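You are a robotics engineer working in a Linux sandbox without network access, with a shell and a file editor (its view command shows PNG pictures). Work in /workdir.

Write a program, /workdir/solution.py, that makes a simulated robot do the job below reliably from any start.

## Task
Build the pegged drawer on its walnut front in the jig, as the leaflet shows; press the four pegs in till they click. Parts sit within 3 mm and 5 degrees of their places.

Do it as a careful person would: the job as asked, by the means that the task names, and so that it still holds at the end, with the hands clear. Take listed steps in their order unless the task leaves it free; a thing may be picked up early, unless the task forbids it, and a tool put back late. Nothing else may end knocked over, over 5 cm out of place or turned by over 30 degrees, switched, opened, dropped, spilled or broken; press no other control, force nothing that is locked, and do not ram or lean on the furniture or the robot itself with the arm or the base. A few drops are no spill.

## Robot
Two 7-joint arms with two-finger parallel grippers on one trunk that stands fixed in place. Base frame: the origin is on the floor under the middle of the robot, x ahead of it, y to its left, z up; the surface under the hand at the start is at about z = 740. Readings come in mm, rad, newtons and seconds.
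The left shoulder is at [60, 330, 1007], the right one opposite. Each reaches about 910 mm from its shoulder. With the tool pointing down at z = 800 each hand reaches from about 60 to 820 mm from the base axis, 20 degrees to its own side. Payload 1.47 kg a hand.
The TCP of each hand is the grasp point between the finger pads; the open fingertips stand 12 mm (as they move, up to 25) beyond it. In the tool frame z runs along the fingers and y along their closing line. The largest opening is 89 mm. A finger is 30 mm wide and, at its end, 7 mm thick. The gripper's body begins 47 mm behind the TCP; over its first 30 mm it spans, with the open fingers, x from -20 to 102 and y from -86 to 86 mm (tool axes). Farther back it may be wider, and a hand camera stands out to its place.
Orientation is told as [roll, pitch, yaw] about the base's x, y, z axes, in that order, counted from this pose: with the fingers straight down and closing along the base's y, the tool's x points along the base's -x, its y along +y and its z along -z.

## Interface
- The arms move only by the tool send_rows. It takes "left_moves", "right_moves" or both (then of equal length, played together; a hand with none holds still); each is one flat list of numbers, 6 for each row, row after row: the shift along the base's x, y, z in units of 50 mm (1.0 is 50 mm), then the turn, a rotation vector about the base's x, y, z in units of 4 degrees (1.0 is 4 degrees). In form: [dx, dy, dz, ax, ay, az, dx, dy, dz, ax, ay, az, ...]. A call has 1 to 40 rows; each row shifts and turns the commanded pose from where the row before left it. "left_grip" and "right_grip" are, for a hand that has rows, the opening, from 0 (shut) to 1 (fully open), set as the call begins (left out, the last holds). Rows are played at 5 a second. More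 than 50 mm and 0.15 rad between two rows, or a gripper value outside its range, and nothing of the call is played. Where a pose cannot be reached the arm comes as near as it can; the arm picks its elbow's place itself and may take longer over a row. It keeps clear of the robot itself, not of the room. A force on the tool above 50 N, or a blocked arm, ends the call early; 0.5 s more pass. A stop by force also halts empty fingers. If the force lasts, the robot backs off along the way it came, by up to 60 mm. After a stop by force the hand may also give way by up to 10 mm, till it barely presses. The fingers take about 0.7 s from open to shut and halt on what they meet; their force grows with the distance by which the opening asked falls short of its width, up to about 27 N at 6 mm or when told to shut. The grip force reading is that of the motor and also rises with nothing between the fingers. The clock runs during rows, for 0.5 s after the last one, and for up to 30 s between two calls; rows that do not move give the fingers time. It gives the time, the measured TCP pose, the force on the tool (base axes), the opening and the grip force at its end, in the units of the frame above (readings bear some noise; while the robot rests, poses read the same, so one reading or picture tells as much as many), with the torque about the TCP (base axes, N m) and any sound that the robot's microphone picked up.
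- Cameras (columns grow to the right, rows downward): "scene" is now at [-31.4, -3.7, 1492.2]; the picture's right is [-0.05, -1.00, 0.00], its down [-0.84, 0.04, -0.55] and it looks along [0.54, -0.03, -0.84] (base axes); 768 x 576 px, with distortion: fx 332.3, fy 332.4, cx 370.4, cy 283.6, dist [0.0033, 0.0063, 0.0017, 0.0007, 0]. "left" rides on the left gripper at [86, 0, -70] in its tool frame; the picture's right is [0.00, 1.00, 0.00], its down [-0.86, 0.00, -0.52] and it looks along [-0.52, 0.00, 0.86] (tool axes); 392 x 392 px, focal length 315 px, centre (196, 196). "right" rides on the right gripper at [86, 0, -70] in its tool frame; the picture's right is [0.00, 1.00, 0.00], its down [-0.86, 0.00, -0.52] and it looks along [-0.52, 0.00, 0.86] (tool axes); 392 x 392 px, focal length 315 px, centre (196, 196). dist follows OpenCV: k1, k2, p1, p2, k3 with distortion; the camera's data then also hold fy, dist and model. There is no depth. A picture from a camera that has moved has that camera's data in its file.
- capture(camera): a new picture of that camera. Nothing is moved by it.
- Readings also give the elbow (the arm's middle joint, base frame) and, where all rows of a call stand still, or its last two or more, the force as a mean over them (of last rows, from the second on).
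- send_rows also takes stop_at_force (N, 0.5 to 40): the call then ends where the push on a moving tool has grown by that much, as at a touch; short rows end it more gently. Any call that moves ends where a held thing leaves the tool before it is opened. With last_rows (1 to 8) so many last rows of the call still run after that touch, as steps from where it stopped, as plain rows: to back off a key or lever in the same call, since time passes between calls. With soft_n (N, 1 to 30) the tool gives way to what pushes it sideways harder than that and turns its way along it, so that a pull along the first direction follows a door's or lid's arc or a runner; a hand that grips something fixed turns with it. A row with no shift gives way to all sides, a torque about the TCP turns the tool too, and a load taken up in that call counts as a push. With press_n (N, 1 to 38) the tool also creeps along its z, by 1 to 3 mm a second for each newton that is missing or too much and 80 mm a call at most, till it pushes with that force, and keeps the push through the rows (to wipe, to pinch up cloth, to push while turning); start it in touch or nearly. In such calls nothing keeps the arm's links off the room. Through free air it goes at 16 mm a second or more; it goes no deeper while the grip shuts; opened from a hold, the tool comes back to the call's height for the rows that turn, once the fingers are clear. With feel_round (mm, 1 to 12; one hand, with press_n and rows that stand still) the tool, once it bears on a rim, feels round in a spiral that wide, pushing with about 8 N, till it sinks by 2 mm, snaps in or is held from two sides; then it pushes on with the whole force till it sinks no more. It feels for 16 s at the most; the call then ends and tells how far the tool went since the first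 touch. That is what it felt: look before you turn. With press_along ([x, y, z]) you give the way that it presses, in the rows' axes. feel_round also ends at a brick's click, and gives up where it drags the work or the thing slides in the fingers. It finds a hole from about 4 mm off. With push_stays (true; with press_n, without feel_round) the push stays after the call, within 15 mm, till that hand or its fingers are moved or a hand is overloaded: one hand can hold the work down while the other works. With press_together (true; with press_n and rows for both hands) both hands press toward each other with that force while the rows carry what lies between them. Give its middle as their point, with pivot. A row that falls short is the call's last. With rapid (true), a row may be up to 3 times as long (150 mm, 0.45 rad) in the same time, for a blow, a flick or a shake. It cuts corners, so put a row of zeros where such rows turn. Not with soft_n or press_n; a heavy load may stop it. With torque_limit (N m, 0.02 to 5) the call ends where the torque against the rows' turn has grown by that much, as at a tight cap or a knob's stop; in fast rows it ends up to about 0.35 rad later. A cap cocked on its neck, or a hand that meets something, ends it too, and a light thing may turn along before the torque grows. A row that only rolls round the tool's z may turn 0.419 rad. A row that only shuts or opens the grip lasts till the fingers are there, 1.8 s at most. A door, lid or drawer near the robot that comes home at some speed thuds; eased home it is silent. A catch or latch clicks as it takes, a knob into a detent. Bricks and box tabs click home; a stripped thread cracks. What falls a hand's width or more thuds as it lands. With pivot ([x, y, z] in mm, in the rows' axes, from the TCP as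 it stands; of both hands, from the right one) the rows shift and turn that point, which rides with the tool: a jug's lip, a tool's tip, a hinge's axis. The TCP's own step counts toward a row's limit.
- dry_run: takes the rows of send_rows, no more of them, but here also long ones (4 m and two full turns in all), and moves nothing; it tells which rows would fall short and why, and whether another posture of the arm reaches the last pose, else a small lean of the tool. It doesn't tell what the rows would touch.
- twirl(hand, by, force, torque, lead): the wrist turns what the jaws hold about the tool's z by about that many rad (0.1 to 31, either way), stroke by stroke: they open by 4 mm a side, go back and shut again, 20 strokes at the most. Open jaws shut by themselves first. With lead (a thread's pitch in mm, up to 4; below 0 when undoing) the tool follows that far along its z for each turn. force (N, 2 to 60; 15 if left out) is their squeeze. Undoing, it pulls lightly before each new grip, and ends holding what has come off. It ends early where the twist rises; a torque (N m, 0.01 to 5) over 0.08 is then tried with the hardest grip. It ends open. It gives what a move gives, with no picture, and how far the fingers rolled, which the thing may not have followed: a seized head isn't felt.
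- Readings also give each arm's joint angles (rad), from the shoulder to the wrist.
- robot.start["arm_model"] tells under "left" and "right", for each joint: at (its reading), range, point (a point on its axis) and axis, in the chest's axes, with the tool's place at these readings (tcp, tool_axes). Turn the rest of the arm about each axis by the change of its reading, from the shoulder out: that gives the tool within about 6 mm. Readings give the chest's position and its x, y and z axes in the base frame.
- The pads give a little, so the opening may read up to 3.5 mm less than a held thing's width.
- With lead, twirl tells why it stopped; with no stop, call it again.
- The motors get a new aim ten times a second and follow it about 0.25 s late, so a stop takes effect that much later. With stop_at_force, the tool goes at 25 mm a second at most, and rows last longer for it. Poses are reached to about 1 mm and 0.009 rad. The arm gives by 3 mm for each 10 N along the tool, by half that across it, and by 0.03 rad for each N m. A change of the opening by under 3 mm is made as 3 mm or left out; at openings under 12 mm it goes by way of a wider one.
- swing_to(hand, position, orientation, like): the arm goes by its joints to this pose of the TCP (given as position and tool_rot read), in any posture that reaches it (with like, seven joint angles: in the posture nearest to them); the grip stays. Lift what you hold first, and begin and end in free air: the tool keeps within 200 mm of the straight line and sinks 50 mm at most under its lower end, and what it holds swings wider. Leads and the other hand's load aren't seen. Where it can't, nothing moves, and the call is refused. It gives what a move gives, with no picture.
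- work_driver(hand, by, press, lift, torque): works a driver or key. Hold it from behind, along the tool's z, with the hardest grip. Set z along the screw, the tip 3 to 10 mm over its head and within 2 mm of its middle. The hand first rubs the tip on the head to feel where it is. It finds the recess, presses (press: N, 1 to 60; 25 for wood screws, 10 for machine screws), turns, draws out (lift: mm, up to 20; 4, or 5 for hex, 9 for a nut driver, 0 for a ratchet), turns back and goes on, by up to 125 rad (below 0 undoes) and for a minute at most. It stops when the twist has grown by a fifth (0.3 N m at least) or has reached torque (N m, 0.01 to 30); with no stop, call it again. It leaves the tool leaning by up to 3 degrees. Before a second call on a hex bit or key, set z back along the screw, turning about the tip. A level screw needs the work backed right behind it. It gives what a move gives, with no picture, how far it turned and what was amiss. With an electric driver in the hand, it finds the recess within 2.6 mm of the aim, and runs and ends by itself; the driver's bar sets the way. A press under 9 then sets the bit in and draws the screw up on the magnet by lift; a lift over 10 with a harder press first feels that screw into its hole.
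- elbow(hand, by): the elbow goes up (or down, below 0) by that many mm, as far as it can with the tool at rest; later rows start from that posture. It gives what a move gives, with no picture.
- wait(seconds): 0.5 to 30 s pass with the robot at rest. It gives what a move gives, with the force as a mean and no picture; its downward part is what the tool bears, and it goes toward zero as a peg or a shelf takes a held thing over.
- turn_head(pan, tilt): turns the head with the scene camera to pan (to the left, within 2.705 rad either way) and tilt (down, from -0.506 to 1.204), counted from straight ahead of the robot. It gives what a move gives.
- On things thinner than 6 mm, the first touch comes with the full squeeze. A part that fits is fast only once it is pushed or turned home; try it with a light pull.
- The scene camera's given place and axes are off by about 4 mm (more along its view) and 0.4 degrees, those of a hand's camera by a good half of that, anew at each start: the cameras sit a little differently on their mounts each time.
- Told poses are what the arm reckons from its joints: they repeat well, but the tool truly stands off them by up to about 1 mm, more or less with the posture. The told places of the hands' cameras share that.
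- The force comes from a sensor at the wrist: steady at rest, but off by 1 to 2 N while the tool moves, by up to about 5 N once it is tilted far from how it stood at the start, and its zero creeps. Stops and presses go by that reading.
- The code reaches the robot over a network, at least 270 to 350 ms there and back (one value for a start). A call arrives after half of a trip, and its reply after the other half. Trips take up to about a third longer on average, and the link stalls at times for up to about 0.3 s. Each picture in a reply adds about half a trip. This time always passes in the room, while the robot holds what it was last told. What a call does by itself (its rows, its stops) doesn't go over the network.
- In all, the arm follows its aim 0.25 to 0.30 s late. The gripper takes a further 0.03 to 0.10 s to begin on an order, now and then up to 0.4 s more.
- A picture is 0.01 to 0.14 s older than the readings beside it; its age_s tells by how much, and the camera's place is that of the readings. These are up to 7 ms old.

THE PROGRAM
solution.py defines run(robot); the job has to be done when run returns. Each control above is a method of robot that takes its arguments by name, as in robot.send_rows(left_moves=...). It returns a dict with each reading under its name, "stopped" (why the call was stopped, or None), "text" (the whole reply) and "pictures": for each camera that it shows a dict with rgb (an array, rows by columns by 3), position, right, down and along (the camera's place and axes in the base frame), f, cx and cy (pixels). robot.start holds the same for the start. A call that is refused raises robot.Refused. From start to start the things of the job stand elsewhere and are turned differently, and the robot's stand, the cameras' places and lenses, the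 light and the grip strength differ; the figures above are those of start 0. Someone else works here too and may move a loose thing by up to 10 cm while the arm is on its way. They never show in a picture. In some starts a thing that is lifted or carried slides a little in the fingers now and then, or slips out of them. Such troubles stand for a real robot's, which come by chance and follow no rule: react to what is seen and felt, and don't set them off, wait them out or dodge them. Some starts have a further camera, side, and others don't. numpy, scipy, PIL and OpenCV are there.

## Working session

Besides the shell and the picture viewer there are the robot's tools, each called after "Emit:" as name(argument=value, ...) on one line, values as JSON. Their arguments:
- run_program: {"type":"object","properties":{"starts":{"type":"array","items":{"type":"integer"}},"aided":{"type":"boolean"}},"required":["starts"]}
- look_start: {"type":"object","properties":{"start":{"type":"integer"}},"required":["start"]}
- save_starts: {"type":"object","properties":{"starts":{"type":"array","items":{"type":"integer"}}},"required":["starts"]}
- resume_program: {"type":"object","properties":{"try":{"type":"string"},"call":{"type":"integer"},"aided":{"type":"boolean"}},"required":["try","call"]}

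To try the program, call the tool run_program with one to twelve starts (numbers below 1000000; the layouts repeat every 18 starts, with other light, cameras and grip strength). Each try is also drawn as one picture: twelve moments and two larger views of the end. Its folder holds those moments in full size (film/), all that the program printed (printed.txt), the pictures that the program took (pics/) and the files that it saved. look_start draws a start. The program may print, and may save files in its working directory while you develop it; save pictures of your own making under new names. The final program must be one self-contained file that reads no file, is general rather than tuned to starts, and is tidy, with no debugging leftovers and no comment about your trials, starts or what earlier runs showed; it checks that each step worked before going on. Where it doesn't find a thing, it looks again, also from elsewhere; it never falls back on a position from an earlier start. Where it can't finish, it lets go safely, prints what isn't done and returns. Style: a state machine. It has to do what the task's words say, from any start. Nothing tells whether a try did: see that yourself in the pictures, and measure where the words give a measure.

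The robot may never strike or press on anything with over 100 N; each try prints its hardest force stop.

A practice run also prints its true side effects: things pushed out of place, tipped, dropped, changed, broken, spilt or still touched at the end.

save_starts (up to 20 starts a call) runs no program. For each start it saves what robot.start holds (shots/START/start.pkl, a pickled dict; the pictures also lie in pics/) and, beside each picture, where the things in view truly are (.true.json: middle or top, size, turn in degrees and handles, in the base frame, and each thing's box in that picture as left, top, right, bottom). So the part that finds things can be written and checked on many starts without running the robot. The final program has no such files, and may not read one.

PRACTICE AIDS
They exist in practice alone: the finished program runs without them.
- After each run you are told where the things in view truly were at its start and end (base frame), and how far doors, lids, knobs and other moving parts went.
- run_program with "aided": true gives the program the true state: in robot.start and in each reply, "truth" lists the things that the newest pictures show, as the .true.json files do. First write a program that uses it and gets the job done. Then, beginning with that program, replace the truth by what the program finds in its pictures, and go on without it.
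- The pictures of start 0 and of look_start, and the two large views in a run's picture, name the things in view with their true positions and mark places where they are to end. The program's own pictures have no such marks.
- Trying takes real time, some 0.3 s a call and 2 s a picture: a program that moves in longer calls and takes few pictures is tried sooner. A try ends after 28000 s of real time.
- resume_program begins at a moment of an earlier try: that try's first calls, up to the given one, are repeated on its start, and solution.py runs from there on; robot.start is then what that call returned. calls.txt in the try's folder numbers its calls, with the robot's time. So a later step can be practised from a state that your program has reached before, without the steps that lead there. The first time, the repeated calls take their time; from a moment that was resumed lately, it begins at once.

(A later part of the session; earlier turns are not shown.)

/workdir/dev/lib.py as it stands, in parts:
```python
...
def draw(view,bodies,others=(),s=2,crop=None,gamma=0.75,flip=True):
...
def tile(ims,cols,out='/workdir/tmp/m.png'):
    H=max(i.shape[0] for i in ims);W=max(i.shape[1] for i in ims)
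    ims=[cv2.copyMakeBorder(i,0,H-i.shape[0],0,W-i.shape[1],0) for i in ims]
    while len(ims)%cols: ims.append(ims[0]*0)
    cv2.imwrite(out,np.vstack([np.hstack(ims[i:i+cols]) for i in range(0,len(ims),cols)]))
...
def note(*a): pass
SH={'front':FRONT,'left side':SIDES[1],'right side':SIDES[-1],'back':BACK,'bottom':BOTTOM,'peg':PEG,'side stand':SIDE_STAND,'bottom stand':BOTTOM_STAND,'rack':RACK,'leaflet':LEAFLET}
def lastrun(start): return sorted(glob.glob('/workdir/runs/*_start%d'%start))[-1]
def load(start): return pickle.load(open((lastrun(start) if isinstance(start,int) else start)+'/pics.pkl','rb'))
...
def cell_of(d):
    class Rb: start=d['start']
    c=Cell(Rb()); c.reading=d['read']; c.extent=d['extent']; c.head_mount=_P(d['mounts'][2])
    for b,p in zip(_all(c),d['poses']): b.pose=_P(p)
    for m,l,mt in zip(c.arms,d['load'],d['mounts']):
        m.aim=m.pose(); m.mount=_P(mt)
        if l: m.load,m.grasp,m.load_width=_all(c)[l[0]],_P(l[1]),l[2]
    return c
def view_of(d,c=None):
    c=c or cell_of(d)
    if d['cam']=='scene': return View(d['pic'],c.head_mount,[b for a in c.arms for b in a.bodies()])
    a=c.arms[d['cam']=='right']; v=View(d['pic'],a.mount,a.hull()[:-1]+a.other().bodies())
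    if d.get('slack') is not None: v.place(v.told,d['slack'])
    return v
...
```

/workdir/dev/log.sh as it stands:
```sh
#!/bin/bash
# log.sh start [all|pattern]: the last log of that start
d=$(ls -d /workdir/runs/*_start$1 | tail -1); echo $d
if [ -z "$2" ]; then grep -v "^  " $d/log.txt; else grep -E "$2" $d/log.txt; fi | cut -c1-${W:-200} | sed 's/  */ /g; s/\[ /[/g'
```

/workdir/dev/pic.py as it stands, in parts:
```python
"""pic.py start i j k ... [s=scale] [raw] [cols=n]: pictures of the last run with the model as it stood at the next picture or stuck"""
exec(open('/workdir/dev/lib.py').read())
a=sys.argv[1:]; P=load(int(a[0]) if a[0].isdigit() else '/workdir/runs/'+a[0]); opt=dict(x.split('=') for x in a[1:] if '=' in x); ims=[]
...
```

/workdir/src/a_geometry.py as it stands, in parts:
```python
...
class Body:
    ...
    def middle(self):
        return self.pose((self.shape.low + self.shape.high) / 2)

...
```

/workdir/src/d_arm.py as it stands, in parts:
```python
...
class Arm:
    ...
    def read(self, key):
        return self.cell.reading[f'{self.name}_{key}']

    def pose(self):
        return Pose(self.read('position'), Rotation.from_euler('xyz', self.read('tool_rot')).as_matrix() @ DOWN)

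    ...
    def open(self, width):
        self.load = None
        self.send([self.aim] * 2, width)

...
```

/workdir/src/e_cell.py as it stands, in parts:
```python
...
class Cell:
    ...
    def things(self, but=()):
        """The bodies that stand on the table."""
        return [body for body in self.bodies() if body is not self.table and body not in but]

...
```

View /workdir/runs/026_start10/film.png

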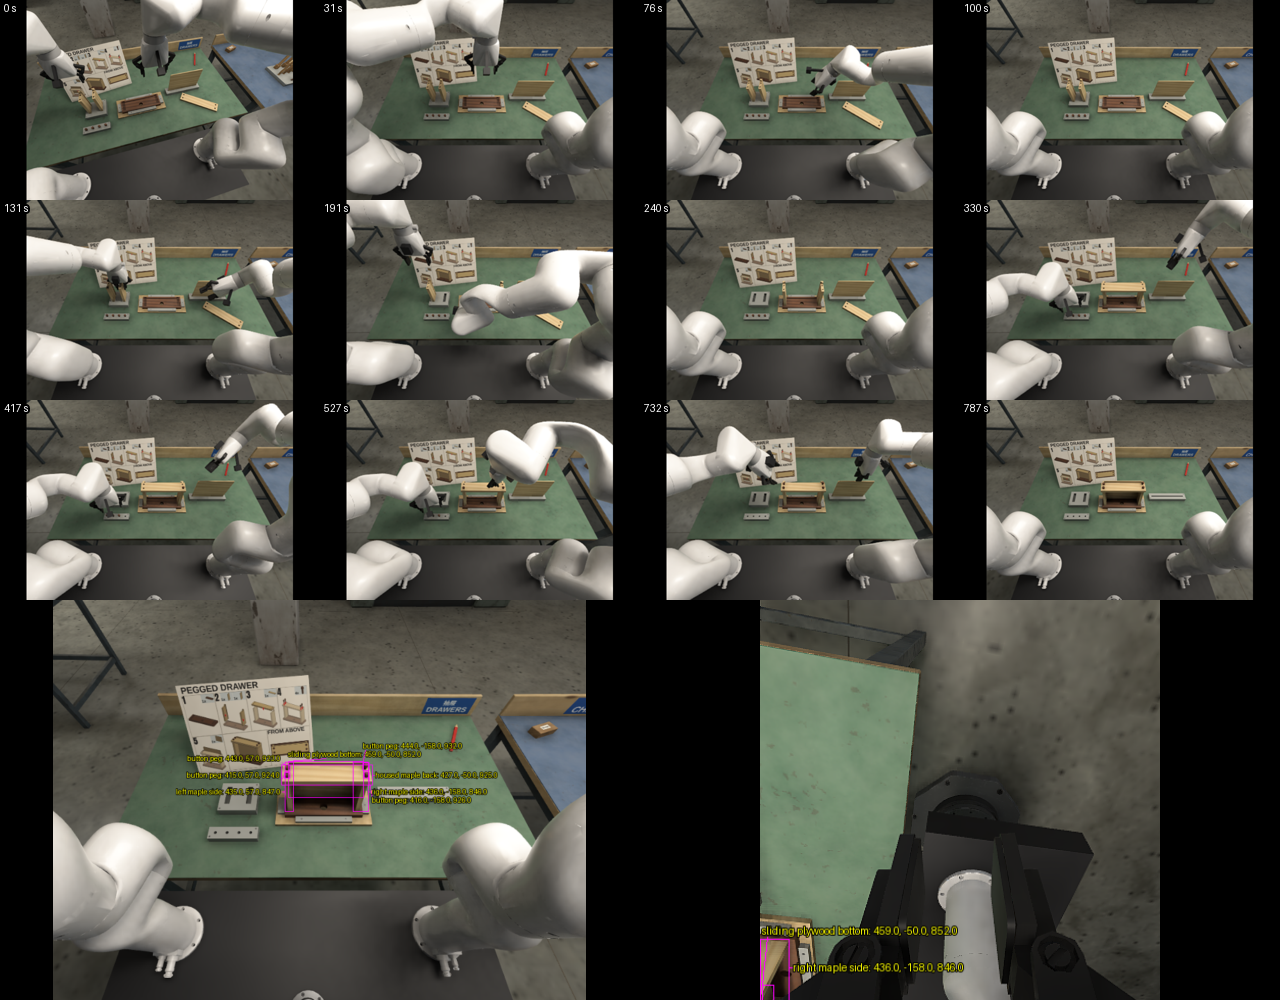

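```bash
cd /workdir; W=60 dev/log.sh 10 "pic|^measure|^refit|^enter" | awk '/pic/{printf "%s%s ", $2, substr($3,1,1)} !/pic/{printf "%s-%s; ", $1,$2}' | cut -c560-2200; cat > tmp/a.py <<'E'
exec(open('/workdir/dev/lib.py').read())
P=load(10); ims=[]
for i in (45,46,47,48,49,50,55,56):
    d=P[i]; c=cell_of(d); v=view_of(d,c); B=c.things()
    peg=c.arms[0].load or (max(c.pegs,key=lambda p:p.pose.p[2]) if i>50 else min(c.pegs,key=lambda p:p.pose.p[1]))
    s=5 if d['cam']=='right' or i==45 else 3
    im=draw(v,[b for b in B if b.name in('peg','back','right side','rack')],B,s=s,crop=(peg.middle(),200)); cv2.putText(im,str(i),(4,14),0,0.5,(255,255,255)); ims.append(im)
tile(ims,4)
E
python3 tmp/a.py
```

```text
ack; 41r 42l measure-back; 43r 44l 45l refit-rack; 46l refit-peg; 47l 48r measure-peg; 49l 50r measure-peg; 51l 52r measure-peg; enter-peg; 53l 54r measure-peg; 55l 56l 57r refit-peg; 58l refit-rack; 59l refit-peg; 60l 61r measure-peg; 62l 63r measure-peg; 64l 65r measure-peg; enter-peg; 66l 67r measure-peg; 68l 69l 70r refit-peg; 71l refit-rack; 72l refit-peg; 73l 74r measure-peg; 75l 76r measure-peg; 77l 78r measure-peg; enter-peg; 79l 80r measure-peg; 81l 82l 83r refit-peg; 84l refit-rack; 85l refit-peg; 86l 87r measure-peg; 88l 89r measure-peg; 90l 91r measure-peg; enter-peg; 92l 93r measure-peg; 94l 95l 96r refit-peg; 97r refit-bottom; refit-bottom; 98r refit-bottom; 99r 100l measure-bottom; 101r 102l measure-bottom; 103r 104l measure-bottom; enter-bottom; 105r 106l measure-bottom; 107r 108l measure-bottom; 109r 110l refit-bottom; Traceback (most recent call last):
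  File "/workdir/tmp/a.py", line 5, in <module>
    peg=c.arms[0].load or (max(c.pegs,key=lambda p:p.pose.p[2]) if i>50 else min(c.pegs,key=lambda p:p.pose.p[1]))
                                                                             ~~~^^^^^^^^^^^^^^^^^^^^^^^^^^^^^^^^^
  File "/workdir/tmp/a.py", line 5, in <lambda>
    peg=c.arms[0].load or (max(c.pegs,key=lambda p:p.pose.p[2]) if i>50 else min(c.pegs,key=lambda p:p.pose.p[1]))
                                                                                                     ^^^^^^^^
AttributeError: 'NoneType' object has no attribute 'p'
```

View /workdir/tmp/m.png

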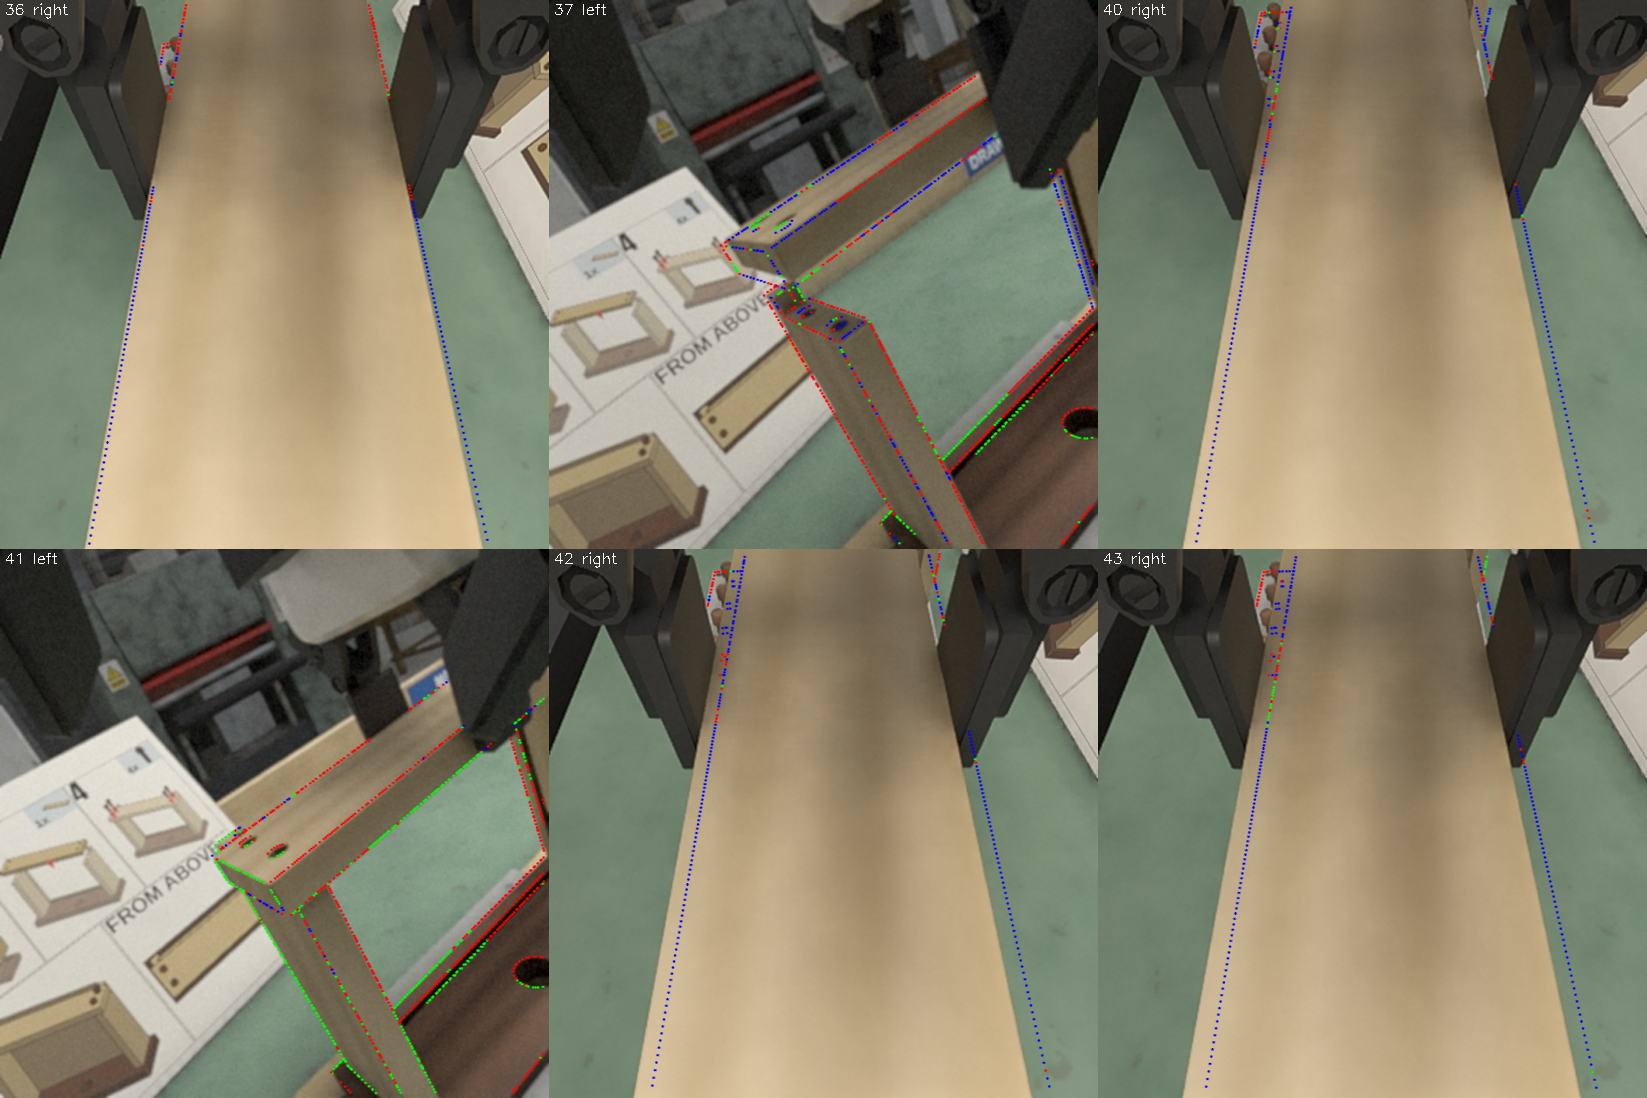

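```bash
cd /workdir; sed -i 's/for i in (45,/for i in (/; s/46,47,48,49,50,55,56/46,47,48,49,50,53,54,70/; s/max(c.pegs,key=lambda p:p.pose.p\[2\])/max([p for p in c.pegs if p.pose],key=lambda p:p.pose.p[1]*(p.pose.p[2]>850))/' tmp/a.py; python3 tmp/a.py
```

```text
(no output)
```

View /workdir/tmp/m.png

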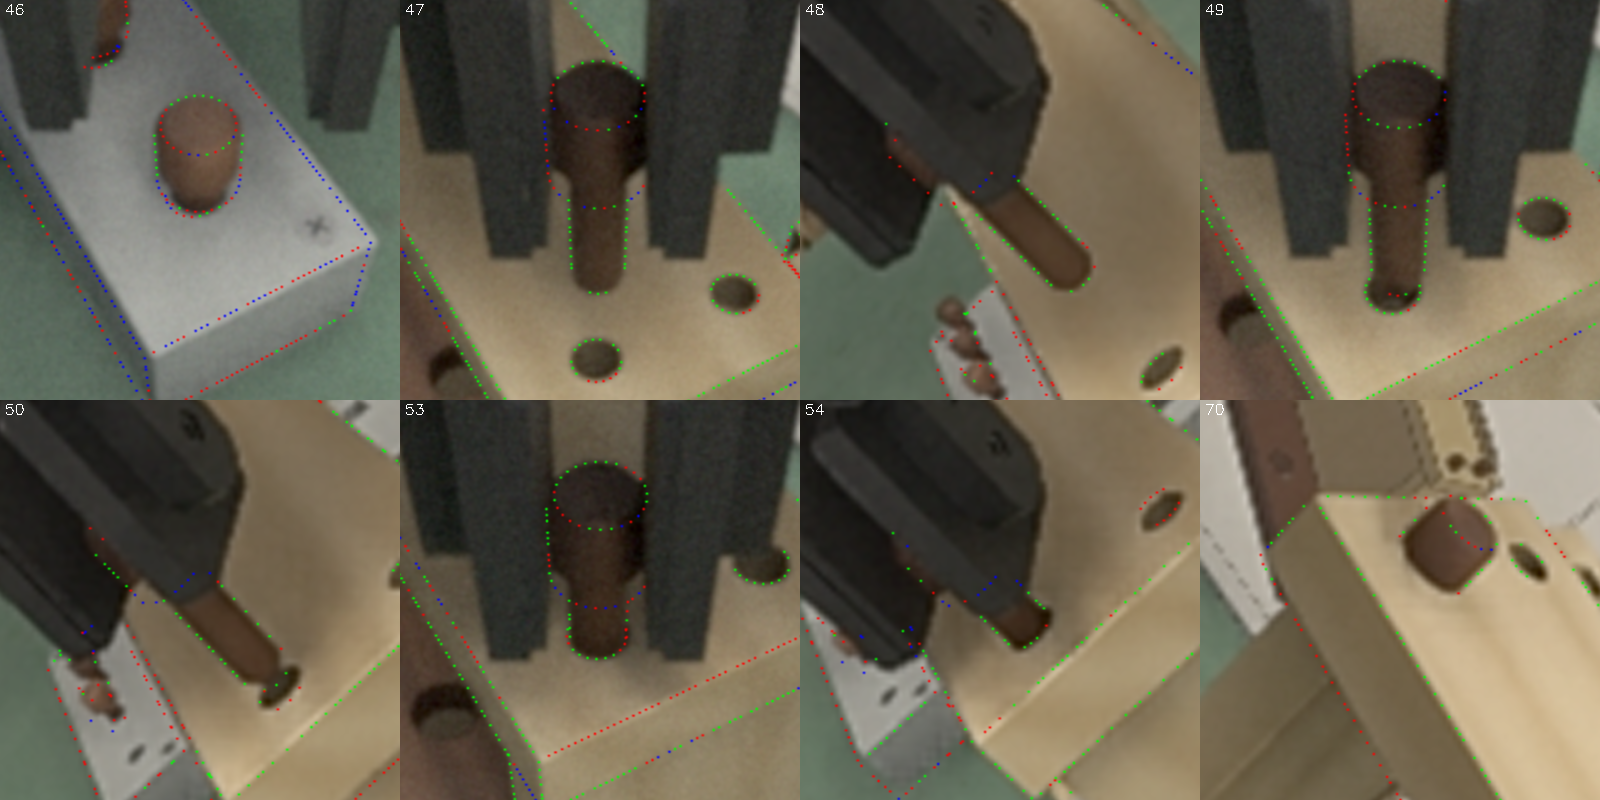

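```bash
cd /workdir; t=$(grep -E "414.5 +-158\. +1027.6" runs/026_start10/log.txt | sed 's/.*t=\([0-9.]*\).*/\1/'); grep " $t s" runs/026_start10/calls.txt; cat > solution.py <<'E'
import numpy as np
def run(robot):
    def show(n,r): print(n,r['clock'],r['left_position'],r['left_tool_rot'],r['left_wrist_force'],r['left_moment'],r.get('heard'),(r['stopped'] or '')[:150]); return r
    show('feel',robot.send_rows(left_moves=[0,0,-3/50,0,0,0]*25,stop_at_force=4))
    for f in (8,14,20,26,32,38):
        r=show(f,robot.send_rows(left_moves=[0]*6*5,press_n=f,press_along=[0,0,-1]))
    print(r['text'][-400:])
    show('rest',robot.wait(seconds=1))
    show('up',robot.send_rows(left_moves=[0,0,5/50,0,0,0]*6))
E
```

```text
(no output)
```

```bash
cd /workdir; grep -E "1027\.6" runs/026_start10/log.txt | cut -c1-80; awk '$2>370 && $2<395' runs/026_start10/calls.txt | tr '\n' ';'
```

```text
  send l t=372.8 p=[ 414.5 -158.  1027.6] tilt=[ 0.  -0.2] yaw=59.8 F=[-0.1, -0.
190 371.4 s send_rows;191 372.8 s send_rows;192 377.1 s send_rows;193 378.1 s send_rows;194 379.1 s send_rows;195 380.2 s send_rows;196 381.3 s send_rows;197 382.4 s send_rows;198 383.4 s send_rows;199 384.4 s send_rows;200 385.5 s send_rows;201 386.5 s send_rows;202 387.6 s send_rows;203 388.6 s send_rows;204 389.6 s send_rows;205 390.7 s send_rows;206 391.7 s send_rows;207 392.7 s send_rows;208 393.8 s send_rows;209 394.9 s send_rows;
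```

Emit:
resume_program(try="026_start10", call=191)

```text
start 10: the program ran to its end; ended at 393 s after 9 calls; force stops 0; side effects: dr peg3 is still touched; picture: runs/027_start10/film.png
truly, at the start (base frame, mm): left maple side middle [465.0, 265.0, 832.0], turned -90.0 degrees; right maple side middle [465.0, 195.0, 831.0], turned -90.0 degrees; housed maple back middle [349.0, -430.0, 748.0], turned -127.0 degrees; sliding plywood bottom middle [478.0, -360.0, 835.0], turned -90.0 degrees; button peg middle [330.0, 284.0, 763.0], turned -90.0 degrees; button peg middle [330.0, 248.0, 763.0], turned -90.0 degrees; button peg middle [330.0, 212.0, 763.0], turned -90.0 degrees; button peg middle [330.0, 176.0, 763.0], turned -90.0 degrees; leaflet middle [694.0, 199.0, 873.0], turned -81.0 degrees; grooved drawer front middle [430.0, -50.0, 761.0], turned -90.0 degrees
truly, at the end (base frame, mm): left maple side middle [435.0, 60.0, 847.0], turned -90.0 degrees; right maple side middle [435.0, -158.0, 846.0], turned -90.0 degrees; housed maple back middle [427.0, -51.0, 926.0], turned -90.0 degrees; sliding plywood bottom middle [478.0, -360.0, 835.0], turned -90.0 degrees; button peg middle [330.0, 284.0, 763.0], turned -90.0 degrees; button peg middle [330.0, 248.0, 763.0], turned -90.0 degrees; button peg middle [330.0, 212.0, 763.0], turned -90.0 degrees; button peg middle [415.0, -159.0, 923.0], turned -89.0 degrees; grooved drawer front middle [430.0, -51.0, 761.0], turned -90.0 degrees
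feel 378.0 [415.6, -158.6, 983.3] [-0.002, -0.002, 1.043] [-0.1, 0.2, 0.7] [0.01, -0.04, 0.01] None stopped in row 18 (left hand): the force on the tool changed by as much as was asked; the commanded pose now lies on the row's line, as far along as t
8 379.8 [415.3, -159.3, 979.4] [-0.005, -0.002, 1.043] [-0.2, 0.3, 4.3] [0.03, -0.04, 0.01] None 
14 381.6 [415.5, -160.3, 976.0] [-0.012, 0.002, 1.044] [-1.2, 0.6, 12.2] [0.02, 0.0, 0.0] None 
20 383.5 [415.7, -160.4, 969.4] [-0.014, 0.004, 1.042] [-1.6, 0.6, 13.3] [0.01, 0.0, 0.0] None 
26 385.4 [415.0, -162.6, 965.9] [-0.023, 0.007, 1.042] [-3.3, 1.5, 24.7] [0.05, 0.04, 0.02] snap 
32 387.2 [414.9, -164.2, 965.7] [-0.03, 0.01, 1.04] [-4.2, 1.4, 31.8] [0.07, 0.04, 0.01] None 
38 389.1 [415.0, -165.5, 965.6] [-0.038, 0.013, 1.037] [-4.9, 1.2, 37.5] [0.07, 0.07, 0.01] None 
0.16]
right_moment: [-0.02, -0.01, 0.03]
right_width: 88.7
right_gripper_force: 0.1
right_joint angles: [-0.284, 0.094, 0.077, 1.824, 0.56, 1.773, 1.847]
right_elbow: [138.0, -348.1, 1294.3]
left joints allow a turn about the tool's z of: [2.269, -4.363]
chest position: [-0.5, 0.1, 1007.0]
chest axes: [[1.0, 0.0, 0.0007], [0.0, 1.0, -0.0002], [-0.0007, 0.0002, 1.0]]
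head pan, tilt: [-0.002, 0.979]
rest 390.9 [415.0, -165.5, 965.6] [-0.038, 0.013, 1.037] [-4.9, 1.2, 37.5] [0.08, 0.06, 0.0] None 
up 392.9 [415.8, -158.9, 965.9] [-0.007, -0.002, 1.04] [0.1, -0.4, 2.6] [-0.03, -0.04, 0.0] None
```

```bash
cd /workdir; ls; wc -l src/*; cat src/a_geometry.py
```

```text
dev
pics
runs
shots
solution.py
src
start0
tmp
  265 src/a_geometry.py
  250 src/b_vision.py
  121 src/c_finding.py
  435 src/d_arm.py
  256 src/e_cell.py
  390 src/f_job.py
   79 src/g_run.py
 1796 total
"""Build the pegged drawer on its front in the jig.

The parts are found in the head camera's picture and then measured by fitting their edges in the
pictures of the hand cameras. While one hand seats a part, the other one watches the joint.
Lengths are in mm and forces in N; angles are in degrees unless a name says rad.
"""
import enum
import functools
import itertools

import cv2
import numpy as np
from scipy.optimize import least_squares
from scipy.spatial import cKDTree
from scipy.spatial.transform import Rotation

X, Y, Z = np.eye(3)
TABLE = 740.0


class Trouble(Exception):
    """A step did not work as planned."""


# ---------------------------------------------------------------- geometry

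def norm(vector):
    return np.linalg.norm(vector, axis=-1)


def unit(vector):
    return vector / np.maximum(norm(vector), 1e-9)[..., None]


def turn(vector):
    """The rotation matrix of a rotation vector in degrees."""
    return Rotation.from_rotvec(np.radians(vector)).as_matrix()


def turn_of(matrix):
    return np.degrees(Rotation.from_matrix(matrix).as_rotvec())


def turn_between(a, b):
    """The shortest rotation vector that takes direction a to direction b."""
    axis = np.cross(a, b)
    return unit(axis) * np.degrees(np.arctan2(norm(axis), np.dot(a, b)))


def angle_between(a, b):
    return np.degrees(np.arctan2(norm(np.cross(a, b)), np.dot(a, b)))


def heading(vector):
    return np.degrees(np.arctan2(vector[1], vector[0]))


def level(angle):
    """The level direction with that heading."""
    return turn(angle * Z) @ X


def wrap(angle):
    return (angle + 180) % 360 - 180


def span(half, step):
    count = int(round(half / step))
    return np.arange(-count, count + 1) * step


class Pose:
    """A rigid placement with origin p and axes R. Calling it places points; adding shifts it."""

    def __init__(self, p=(0, 0, 0), R=None):
        self.p = np.array(p, float)
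        self.R = np.eye(3) if R is None else np.array(R, float)

    def __call__(self, points):
        return np.asarray(points, float) @ self.R.T + self.p

    def __matmul__(self, other):
        return Pose(self(other.p), self.R @ other.R)

    def __add__(self, shift):
        return Pose(self.p + shift, self.R)

    def __sub__(self, shift):
        return Pose(self.p - shift, self.R)

    def local(self, points):
        return (np.asarray(points, float) - self.p) @ self.R

    def inverse(self):
        return Pose(-self.p @ self.R, self.R.T)

    def turned(self, vector, about=None):
        about = self.p if about is None else about
        R = turn(vector)
        return Pose(about + R @ (self.p - about), R @ self.R)

    def stepped(self, step, frame):
        """This pose after a shift and turn (six numbers) along and about the axes of frame."""
        return self.turned(frame.R @ step[3:], frame.p) + frame.R @ step[:3]

    def way_to(self, other):
        return other.p - self.p, turn_of(other.R @ self.R.T)

    def near(self, other, shift, angle):
        way = self.way_to(other)
        return norm(way[0]) <= shift and norm(way[1]) <= angle

    def blend(self, other, share):
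        shift, rotation = self.way_to(other)
        return self.turned(share * rotation) + share * shift


def placed(point, yaw=0.0):
    return Pose(point, turn(yaw * Z))


def lattice(low, high, step):
    """Points on the faces of a box, at most step apart."""
    marks = [np.linspace(a, b, int(np.ceil((b - a) / step)) + 1) for a, b in zip(low, high)]
    points = np.stack(np.meshgrid(*marks), -1).reshape(-1, 3)
    return points[((points == low) | (points == high)).any(1)]


def circle(centre, radius):
    """Points and tangents of a level circle."""
    angles = np.linspace(0, 2 * np.pi, int(5 * radius), endpoint=False)
    out = np.stack([np.cos(angles), np.sin(angles), 0 * angles], 1)
    return centre + radius * out, np.cross(Z, out)


class Block:
    """A box (x0, x1, y0, y1, z0, z1) with disjoint boxes cut from it and holes (x, y, z, radius).

    Edges where the function vague is true are not looked for in pictures.
    """

    def __init__(self, box, cuts=(), holes=(), vague=None):
        self.vague = vague
        self.boxes = np.array([box, *cuts], float).reshape(-1, 3, 2)
        self.low, self.high = self.boxes[0].T
        self.holes = np.array(holes, float).reshape(-1, 4)
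        self.sampled = None

    def solid(self, points):
        within = ((points[..., None, :] > self.boxes[..., 0]) & (points[..., None, :] < self.boxes[..., 1])).all(-1)
        return within[..., 0] & ~within[..., 1:].any(-1)

    def edges(self, eye):
        """Points and tangents along the sharp edges."""
        if self.sampled is None:
            marks = [np.unique(self.boxes[:, k]) for k in range(3)]
            pieces = [circle(hole[:3], hole[3]) for hole in self.holes]
            for k in range(3):
                along, first, second = np.roll(np.eye(3), -k, 0)
                steps = np.arange(self.low[k] + 0.53, self.high[k], 1.0)[:, None] * along
                for a, b in itertools.product(marks[(k + 1) % 3], marks[(k + 2) % 3]):
                    points = steps + a * first + b * second
                    filled = sum(self.solid(points + 0.01 * (i * first + j * second)).astype(int)
                                 for i in (-1, 1) for j in (-1, 1))
                    points = points[filled % 2 == 1]
                    pieces.append((points, 0 * points + along))
            points, tangents = (np.vstack(piece) for piece in zip(*pieces))
            sharp = ~self.vague(*points.T) if self.vague else slice(None)
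            self.sampled = points[sharp], tangents[sharp]
        return self.sampled

    def passage(self, points, eye):
        """How far the sight line from each point to the eye runs through the material."""
        rays = eye - points
        rays = np.where(abs(rays) < 1e-9, 1e-9, rays)
        cross = (self.boxes[None] - points[:, None, :, None]) / rays[:, None, :, None]
        inside = (cross.max(3).min(2).clip(0, 1) - cross.min(3).max(2).clip(0, 1)).clip(0)
        return (inside[:, 0] - inside[:, 1:].sum(1)) * norm(rays)

    def distance(self, points):
        out = np.maximum(self.low - points, points - self.high)
        return norm(out.clip(0)) + out.max(-1).clip(None, 0)


class Turned:
    """A solid of revolution about z, given by the (z, radius) corners of its profile."""

    def __init__(self, profile, rims):
        self.heights, self.radii = np.array(profile, float).T
        self.low = np.array([-self.radii.max(), -self.radii.max(), self.heights[0]])
        self.high = np.array([self.radii.max(), self.radii.max(), self.heights[-1]])
        self.rims = [circle(self.heights[i] * Z, self.radii[i]) for i in rims]

    def radius(self, height):
        return np.interp(height, self.heights, self.radii, left=0, right=0)

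    def edges(self, eye):
        """Points and tangents along the rims and along the outline as the eye sees it."""
        heights = np.arange(self.low[2] + 0.5, self.high[2], 1.0)
        heights = heights[abs(self.radius(heights + 0.4) - self.radius(heights - 0.4)) < 0.1]
        across = self.radius(heights)[:, None] * unit(np.cross(Z, eye))
        pieces = self.rims + [(heights[:, None] * Z + way * across, 0 * across + Z) for way in (-1, 1)]
        return tuple(np.vstack(piece) for piece in zip(*pieces))

    def passage(self, points, eye):
        rays = unit(eye - points)
        reach = norm(self.high - self.low) / 2
        nearest = (((self.low + self.high) / 2 - points) * rays).sum(1)
        steps = nearest[:, None] + span(reach, 0.5)
        trail = points[:, None] + steps[..., None] * rays[:, None]
        return 0.5 * ((norm(trail[..., :2]) < self.radius(trail[..., 2]) - 0.1) & (steps > 0)).sum(1)

    def distance(self, points):
        height = points[..., 2].clip(self.low[2], self.high[2])
        return np.hypot((norm(points[..., :2]) - self.radius(height)).clip(0), points[..., 2] - height)


class Body:
    """A shape at a pose."""

    def __init__(self, name, shape, pose=None):
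        self.name, self.shape, self.pose = name, shape, pose
        self.rest = None    # the pose at which a part was last seen to sit in the drawer

    def middle(self):
        return self.pose((self.shape.low + self.shape.high) / 2)

    def corners(self):
        return self.pose(list(itertools.product(*zip(self.shape.low, self.shape.high))))

    def distance(self, points):
        return self.shape.distance(self.pose.local(points))


# ---------------------------------------------------------------- the drawer's parts
# Each part's axes are those of the finished drawer: x toward the grooves, y along the front, z up.

PITCH = 107.5               # from the drawer's middle to the middle of a side
HOUSING_DEPTH = 9.0
SHOULDER = 161.0            # the height of a side under the back
PEG_LENGTH = 38.0
PEG_ROWS = (-15.0, 13.5)    # the pegs' places along x, from the middle of the front

FRONT = Block((-42, 42, -125, 125, -18, 0),
              [(-28.4, 38.4, way * PITCH - 7.9, way * PITCH + 7.9, -HOUSING_DEPTH, 0) for way in (-1, 1)]
              + [(26.1, 31.9, 7.9 - PITCH, PITCH - 7.9, -6, 0)], [(-12, 0, 0, 12)], lambda x, y, z: z < -9.5)
SIDES = {way: Block((-33, 33, -7.5, 7.5, 0, 171),
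                    [(-33, 21, -7.5, 7.5, SHOULDER, 171), (21, 27, *sorted((-7.5 * way, -1.5 * way)), 0, 171)],
                    [(row - 5, 0, SHOULDER, 4.3) for row in PEG_ROWS]) for way in (1, -1)}
BACK = Block((-29, 29, -122, 122, -15, 0),
             [(-25.6, 29, way * PITCH - 8.1, way * PITCH + 8.1, -15, -10) for way in (-1, 1)],
             [(row + 3, way * PITCH, z, 4.3) for row in PEG_ROWS for way in (-1, 1) for z in (0, -10)])
BOTTOM = Block((-2.5, 2.5, -105.5, 105.5, -89, 89))
PEG = Turned([(0, 3), (1.5, 4), (25, 4), (25.01, 6.5), (36.5, 6.5), (PEG_LENGTH, 5.5)], rims=(0, 3, 5))

# The fixtures have their origins on the table. The leaflet's origin is the middle of its foot.
JIG = Block((-66, 66, -155, 155, 0, 12))
JIG_BARS = [Block((-62, 62, -90, 90, 12, 24)), Block((-30, 30, -145, 145, 12, 24))]
SIDE_STAND = Block((-59, 47, -61.5, 61.5, 0, 30))
BOTTOM_STAND = Block((-24, 24, -120, 120, 0, 30))
RACK_HOLES = (-54, -18, 18, 54)
RACK = Block((-20, 20, -75.5, 75.5, 0, 24), holes=[(0, y, 24, 4.3) for y in RACK_HOLES])
LEAFLET = Block((0, 4, -210, 210, 0, 306))
RAIL = Block((-4, 30, -700, 700, 0, 110))
LEAFLET_PROP = Block((110, 193, -210, 210, 0, 190))
```

```bash
cd /workdir; cat src/b_vision.py
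```

```text
# ---------------------------------------------------------------- pictures

class View:
    """A picture with its camera, which truly stands a small step (slack) off its told pose."""

    def __init__(self, picture, mount=None, screens=()):
        axes = Rotation.from_matrix(np.array([picture['right'], picture['down'], picture['along']]).T).as_matrix()
        self.place(Pose(picture['position'], axes) @ (mount or Pose()))
        self.focal = np.array([picture['f'], picture.get('fy', picture['f'])])
        self.centre = np.array([picture['cx'], picture['cy']]) - 0.5
        self.screens = list(screens)
        image = np.ascontiguousarray(picture['rgb'])
        if picture.get('dist') is not None:
            lens = np.array([[self.focal[0], 0, self.centre[0]], [0, self.focal[1], self.centre[1]], [0, 0, 1]])
            image = cv2.undistort(image, lens, np.array(picture['dist'], float))
        self.image = image.astype(np.float32)
        self.size = np.array(image.shape[1::-1])
        self.slopes, self.colours = {}, None

    def place(self, told, slack=np.zeros(6)):
        self.told, self.slack, self.pose = told, np.array(slack), told.stepped(slack, told)

    def project(self, points):
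        local = self.pose.local(points)
        return self.centre + self.focal * local[..., :2] / np.maximum(local[..., 2:], 1)

    def ray(self, pixels):
        flat = (np.asarray(pixels, float) - self.centre) / self.focal
        return unit(np.concatenate([flat, np.ones_like(flat[..., :1])], -1)) @ self.pose.R.T

    def land(self, pixels, height):
        """Where the pixels' rays meet that height."""
        rays = self.ray(pixels)
        return self.pose.p + rays * (height - self.pose.p[2]) / rays[..., 2:]

    def frames(self, points, margin=3):
        pixels = self.project(points)
        return ((pixels > margin) & (pixels < self.size - 1 - margin)).all(-1) & (self.pose.local(points)[..., 2] > 20)

    def shows(self, points, bodies):
        """Which points lie in the picture with none of the bodies or grippers before them."""
        shown = self.frames(points)
        shown[shown] = in_sight(points[shown], self.pose.p, [*bodies, *self.screens])
        return shown

    def contrast(self, pixels, normals, blur):
        """How sharply the colour changes at the pixels along the normals."""
        if blur not in self.slopes:
            smooth = cv2.GaussianBlur(self.image, (0, 0), blur)
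            self.slopes[blur] = [cv2.Scharr(smooth, -1, *way, scale=np.hypot(blur, 0.7) / 32) for way in ((1, 0), (0, 1))]
        across, down = (sample(slope, pixels, cv2.INTER_CUBIC) for slope in self.slopes[blur])
        return norm(across * normals[..., :1] + down * normals[..., 1:])

    def grain(self, pixels):
        """The least contrast that counts as an edge at these pixels."""
        return 0.2 * np.sqrt(sample(self.image, pixels).mean(-1) + 10)


def in_sight(points, eye, bodies):
    """Which points have none of the bodies between them and the eye."""
    free = np.ones(len(points), bool)
    if len(points):
        centre = points.mean(0)
        line, spread = np.linspace(centre, eye, 12), norm(points - centre).max() + norm(eye - centre) / 22
        for body in bodies:
            if body.distance(line).min() < spread:
                free[free] = body.shape.passage(body.pose.local(points[free]), body.pose.local(eye)) < 0.6
    return free


def sample(image, pixels, method=cv2.INTER_LINEAR, outside=0.0):
    flat = np.asarray(pixels, np.float32).reshape(-1, 2)
    padded = np.resize(flat, (len(flat) // 1024 + 1, 1024, 2))
    values = cv2.remap(image, padded, None, method, borderValue=outside)
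    return values.reshape(-1, *image.shape[2:])[:len(flat)].reshape(*pixels.shape[:-1], *image.shape[2:])


def picture_normals(view, points, tangents):
    along = view.project(points + 0.5 * tangents) - view.project(points - 0.5 * tangents)
    return unit(along)[..., ::-1] * (-1, 1), norm(along)


def outline(view, body, others=(), spacing=2.5):
    """Points and tangents of the body's edges that the view shows, clear of one another."""
    points, tangents = body.shape.edges(body.pose.local(view.pose.p))
    points, tangents = body.pose(points), tangents @ body.pose.R.T
    shown = view.shows(points, [body] + [other for other in others if other is not body])
    points, tangents = points[shown], tangents[shown]
    if len(points) < 2:
        return points, tangents
    pixels = view.project(points)
    normals, _ = picture_normals(view, points, tangents)
    keep = np.ones(len(points), bool)
    i, j = cKDTree(pixels).query_pairs(2.2, output_type='ndarray').T
    crowded = abs(((pixels[i] - pixels[j]) * normals[i]).sum(1)) > 0.7
    keep[i[crowded]] = keep[j[crowded]] = False
    _, first = np.unique(np.floor(pixels[keep] / spacing), axis=0, return_index=True)
    return points[keep][first], tangents[keep][first]


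def edge_offsets(view, points, tangents, reach):
    """For each point, the normal in the picture and how far along it the best edge lies (nan: none)."""
    normals, _ = picture_normals(view, points, tangents)
    steps = span(reach + 0.5, 0.5)
    trail = view.project(points)[:, None] + steps[:, None] * normals[:, None]
    sideways = normals[:, None, ::-1] * (1, -1)
    profile = sum(view.contrast(trail + k * sideways, normals[:, None], 0.7) for k in (-1, 0, 1)) / 3
    profile /= view.grain(trail).mean(1, keepdims=True)
    before, here, after = profile[:, :-2], profile[:, 1:-1], profile[:, 2:]
    merit = np.sqrt(here) * np.exp(-(steps[1:-1] / reach) ** 2) * ((here >= before) & (here > after) & (here > 1))
    best = np.arange(len(points)), merit.argmax(1)
    bend = np.minimum(before[best] - 2 * here[best] + after[best], -1e-9)
    offsets = steps[1:-1][best[1]] + 0.25 * (before[best] - after[best]) / bend
    return normals, np.where(merit[best] > 0, offsets, np.nan), here[best]


def agreement(views, body, others=()):
    """The share of the body's visible edges that the pictures confirm, and the number of points tried."""
    offsets = np.concatenate([edge_offsets(view, *outline(view, body, others), 1.5)[1] for view in views])
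    return (np.mean(abs(offsets) < 0.8) if len(offsets) else 0.0), len(offsets)


def support(views, body, others=()):
    """Evidence for the body's pose: sharp edges where they should be count for it, and missing ones against it."""
    total = 0.0
    for view in views:
        _, offsets, contrast = edge_offsets(view, *outline(view, body, others), 1.5)
        total += np.sum((abs(offsets) < 0.8) * contrast / (contrast + 4) - 0.3)
    return total


def search(views, bodies, others, frame, ranges):
    """Move the bodies together to the best of a grid of poses; ranges gives (half width, step) for axes 0..5 of frame."""
    steps = np.zeros((1, 6))
    for axis, (half, step) in ranges.items():
        steps = (steps[:, None] + span(half, step)[:, None] * np.eye(6)[axis]).reshape(-1, 6)
    turns = turn(steps[:, 3:] @ frame.R.T)
    score = np.zeros(len(steps))
    for view, body in itertools.product(views, bodies):
        points, tangents = outline(view, body, [*bodies, *(other for other in others if other not in bodies)])
        if not len(points):
            continue
        thinned = slice(None, None, len(points) // 250 + 1)
        points, tangents = points[thinned], tangents[thinned]
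        normals, _ = picture_normals(view, points, tangents)
        for chunk in np.array_split(np.arange(len(steps)), len(steps) // 1000 + 1):
            moved = (points - frame.p) @ turns[chunk].transpose(0, 2, 1) + frame(steps[chunk, :3])[:, None]
            pixels = view.project(moved)
            contrast = view.contrast(pixels, normals, 1.2) / view.grain(pixels)
            score[chunk] += thinned.step * (contrast / (contrast + 4)).sum(1)
    for body in bodies:
        body.pose = body.pose.stepped(steps[score.argmax()], frame)


EDGE_WEIGHT = 0.6
POSTURE_PLAY = np.array([0.7, 0.7, 0.7, 0.12, 0.12, 0.12])
MOUNT_PLAY = np.array([3, 3, 3, 0.4, 0.4, 0.4])


def adjust(views, freedom, others=(), reaches=(4, 3, 2, 1.5, 1.5), mount_play=MOUNT_PLAY * 1e-3, focus=None):
    """Fit bodies and cameras to the edges in the pictures; returns the shift common to the cameras.

    freedom maps each body to a frame and to how far it may be off along and about that frame's axes.
    Edges near the point focus count most.
    """
    bodies = list(freedom)
    scenery = bodies + [other for other in others if other not in freedom]
    play = np.concatenate([freedom[body][1] for body in bodies] + [POSTURE_PLAY] * len(views) + [mount_play])
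    state = np.zeros(len(play))
    parts = state.reshape(-1, 6)
    parts[len(bodies):-1] = [view.slack for view in views]
    starts = [body.pose for body in bodies] + [view.told for view in views]

    def leverage(pull, points, frame):
        return np.hstack([pull @ frame.R, np.radians(np.cross(points - frame.p, pull)) @ frame.R])

    for reach in reaches:
        rows, offsets, weights = [np.zeros((0, len(play)))], [[]], [[]]
        for (v, view), (b, body) in itertools.product(enumerate(views, len(bodies)), enumerate(bodies)):
            points, tangents = outline(view, body, scenery)
            normals, offset, contrast = edge_offsets(view, points, tangents, reach)
            found = ~np.isnan(offset)
            points, normals = points[found], normals[found]
            pull = np.stack([((view.project(points + 0.5 * axis) - view.project(points - 0.5 * axis)) * normals).sum(1)
                             for axis in (X, Y, Z)], 1)
            row = np.zeros((len(points), len(parts), 6))
            frame = freedom[body][0]
            row[:, b] = leverage(pull, points, frame + frame.R @ parts[b, :3])
            row[:, v] = row[:, -1] = -leverage(pull, points, view.pose)
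            rows.append(row.reshape(len(points), len(play)))
            offsets.append(offset[found])
            nearness = 1.0 if focus is None else 0.25 + 3 / (1 + (norm(points - focus) / 40) ** 2)
            weights.append(nearness * contrast[found] / (contrast[found] + 3))
        rows, offsets, weights = np.vstack(rows), np.concatenate(offsets), np.concatenate(weights)
        change = np.zeros(len(play))
        for tolerance in reach * np.array([0.6, 0.4, 0.3, 0.25]):
            weighted = rows.T * (EDGE_WEIGHT * weights / (1 + ((offsets - rows @ change) / tolerance) ** 2))
            change = np.linalg.solve(weighted @ rows + np.diag(play ** -2), weighted @ offsets - state / play ** 2)
        state += change
        for k, body in enumerate(bodies):
            body.pose = starts[k].stepped(parts[k], freedom[body][0])
        for k, view in enumerate(views, len(bodies)):
            view.place(starts[k].stepped(parts[-1], starts[k]), parts[k])
    return Pose(parts[-1, :3], turn(parts[-1, 3:]))


def calibrate(views, front, others=()):
    """Fit the front, and how the camera sits on its mount, to views of the front from several sides."""
    corners = front.corners()
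    marks, frame = front.pose.local(corners), front.pose
    told, seen = [view.told for view in views], []
    for view in views:
        front.pose = frame
        search([view], [front], others, frame, {0: (25, 1.5), 1: (25, 1.5), 5: (3, 1.5)})
        search([view], [front], others, front.pose, {0: (4, 0.8), 1: (4, 0.8), 2: (6, 1.5), 5: (1.5, 0.5)})
        adjust([view], {front: (front.pose, np.array([3, 3, 3, 0.3, 0.3, 1]))}, others, (3, 2, 1.5))
        seen.append(view.project(front.pose(marks)))
    play = np.concatenate([(20, 20, 1, 0.05, 0.05, 3), MOUNT_PLAY])

    def misses(state):
        front.pose = frame.stepped(state[:6], frame)
        for view, pose in zip(views, told):
            view.place(pose.stepped(state[6:], pose))
        return np.concatenate([state / play] + [(view.project(front.pose(marks)) - pixels).ravel()
                                                for view, pixels in zip(views, seen)])

    state = least_squares(misses, np.zeros(12), loss='soft_l1').x
    misses(state)
    rest = adjust(views, {front: (front.pose, play[:6])}, others, (3, 2, 1.5, 1.5), MOUNT_PLAY)
    return Pose(state[6:9], turn(state[9:])) @ rest


# ---------------------------------------------------------------- the gripper's outline

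def fingertip(width):
    """How far the fingertips stand beyond the TCP at that opening."""
    return np.interp(width, (0, 27, 45, 58, 71, 80, 89), (25, 24.3, 22.8, 21, 18, 15.3, 12))


def gripper_boxes(width):
    """Boxes in the tool frame that cover the gripper, the camera's housing last."""
    tip, half = fingertip(width), width / 2
    finger = [(4, 7, tip - 5, tip), (10, 7, tip - 10, tip - 5), (15, 8, tip - 18, tip - 10), (15, 13, tip - 38, tip - 18)]
    boxes = [(-x, x, *sorted((way * half, way * (half + y))), z0, z1) for x, y, z0, z1 in finger for way in (-1, 1)]
    for way in (-1, 1):
        boxes.append((-20, 20, *sorted((way * (half + 2), way * (half + 26))), tip - 62, tip - 38))
        boxes.append((-20, 20, *sorted((way * 15, way * max(half + 42, 62))), -85, tip - 62))
    return boxes + [(-40, 40, -60, 60, -160, -75), (40, 103, -24, 24, -110, -47)]
```

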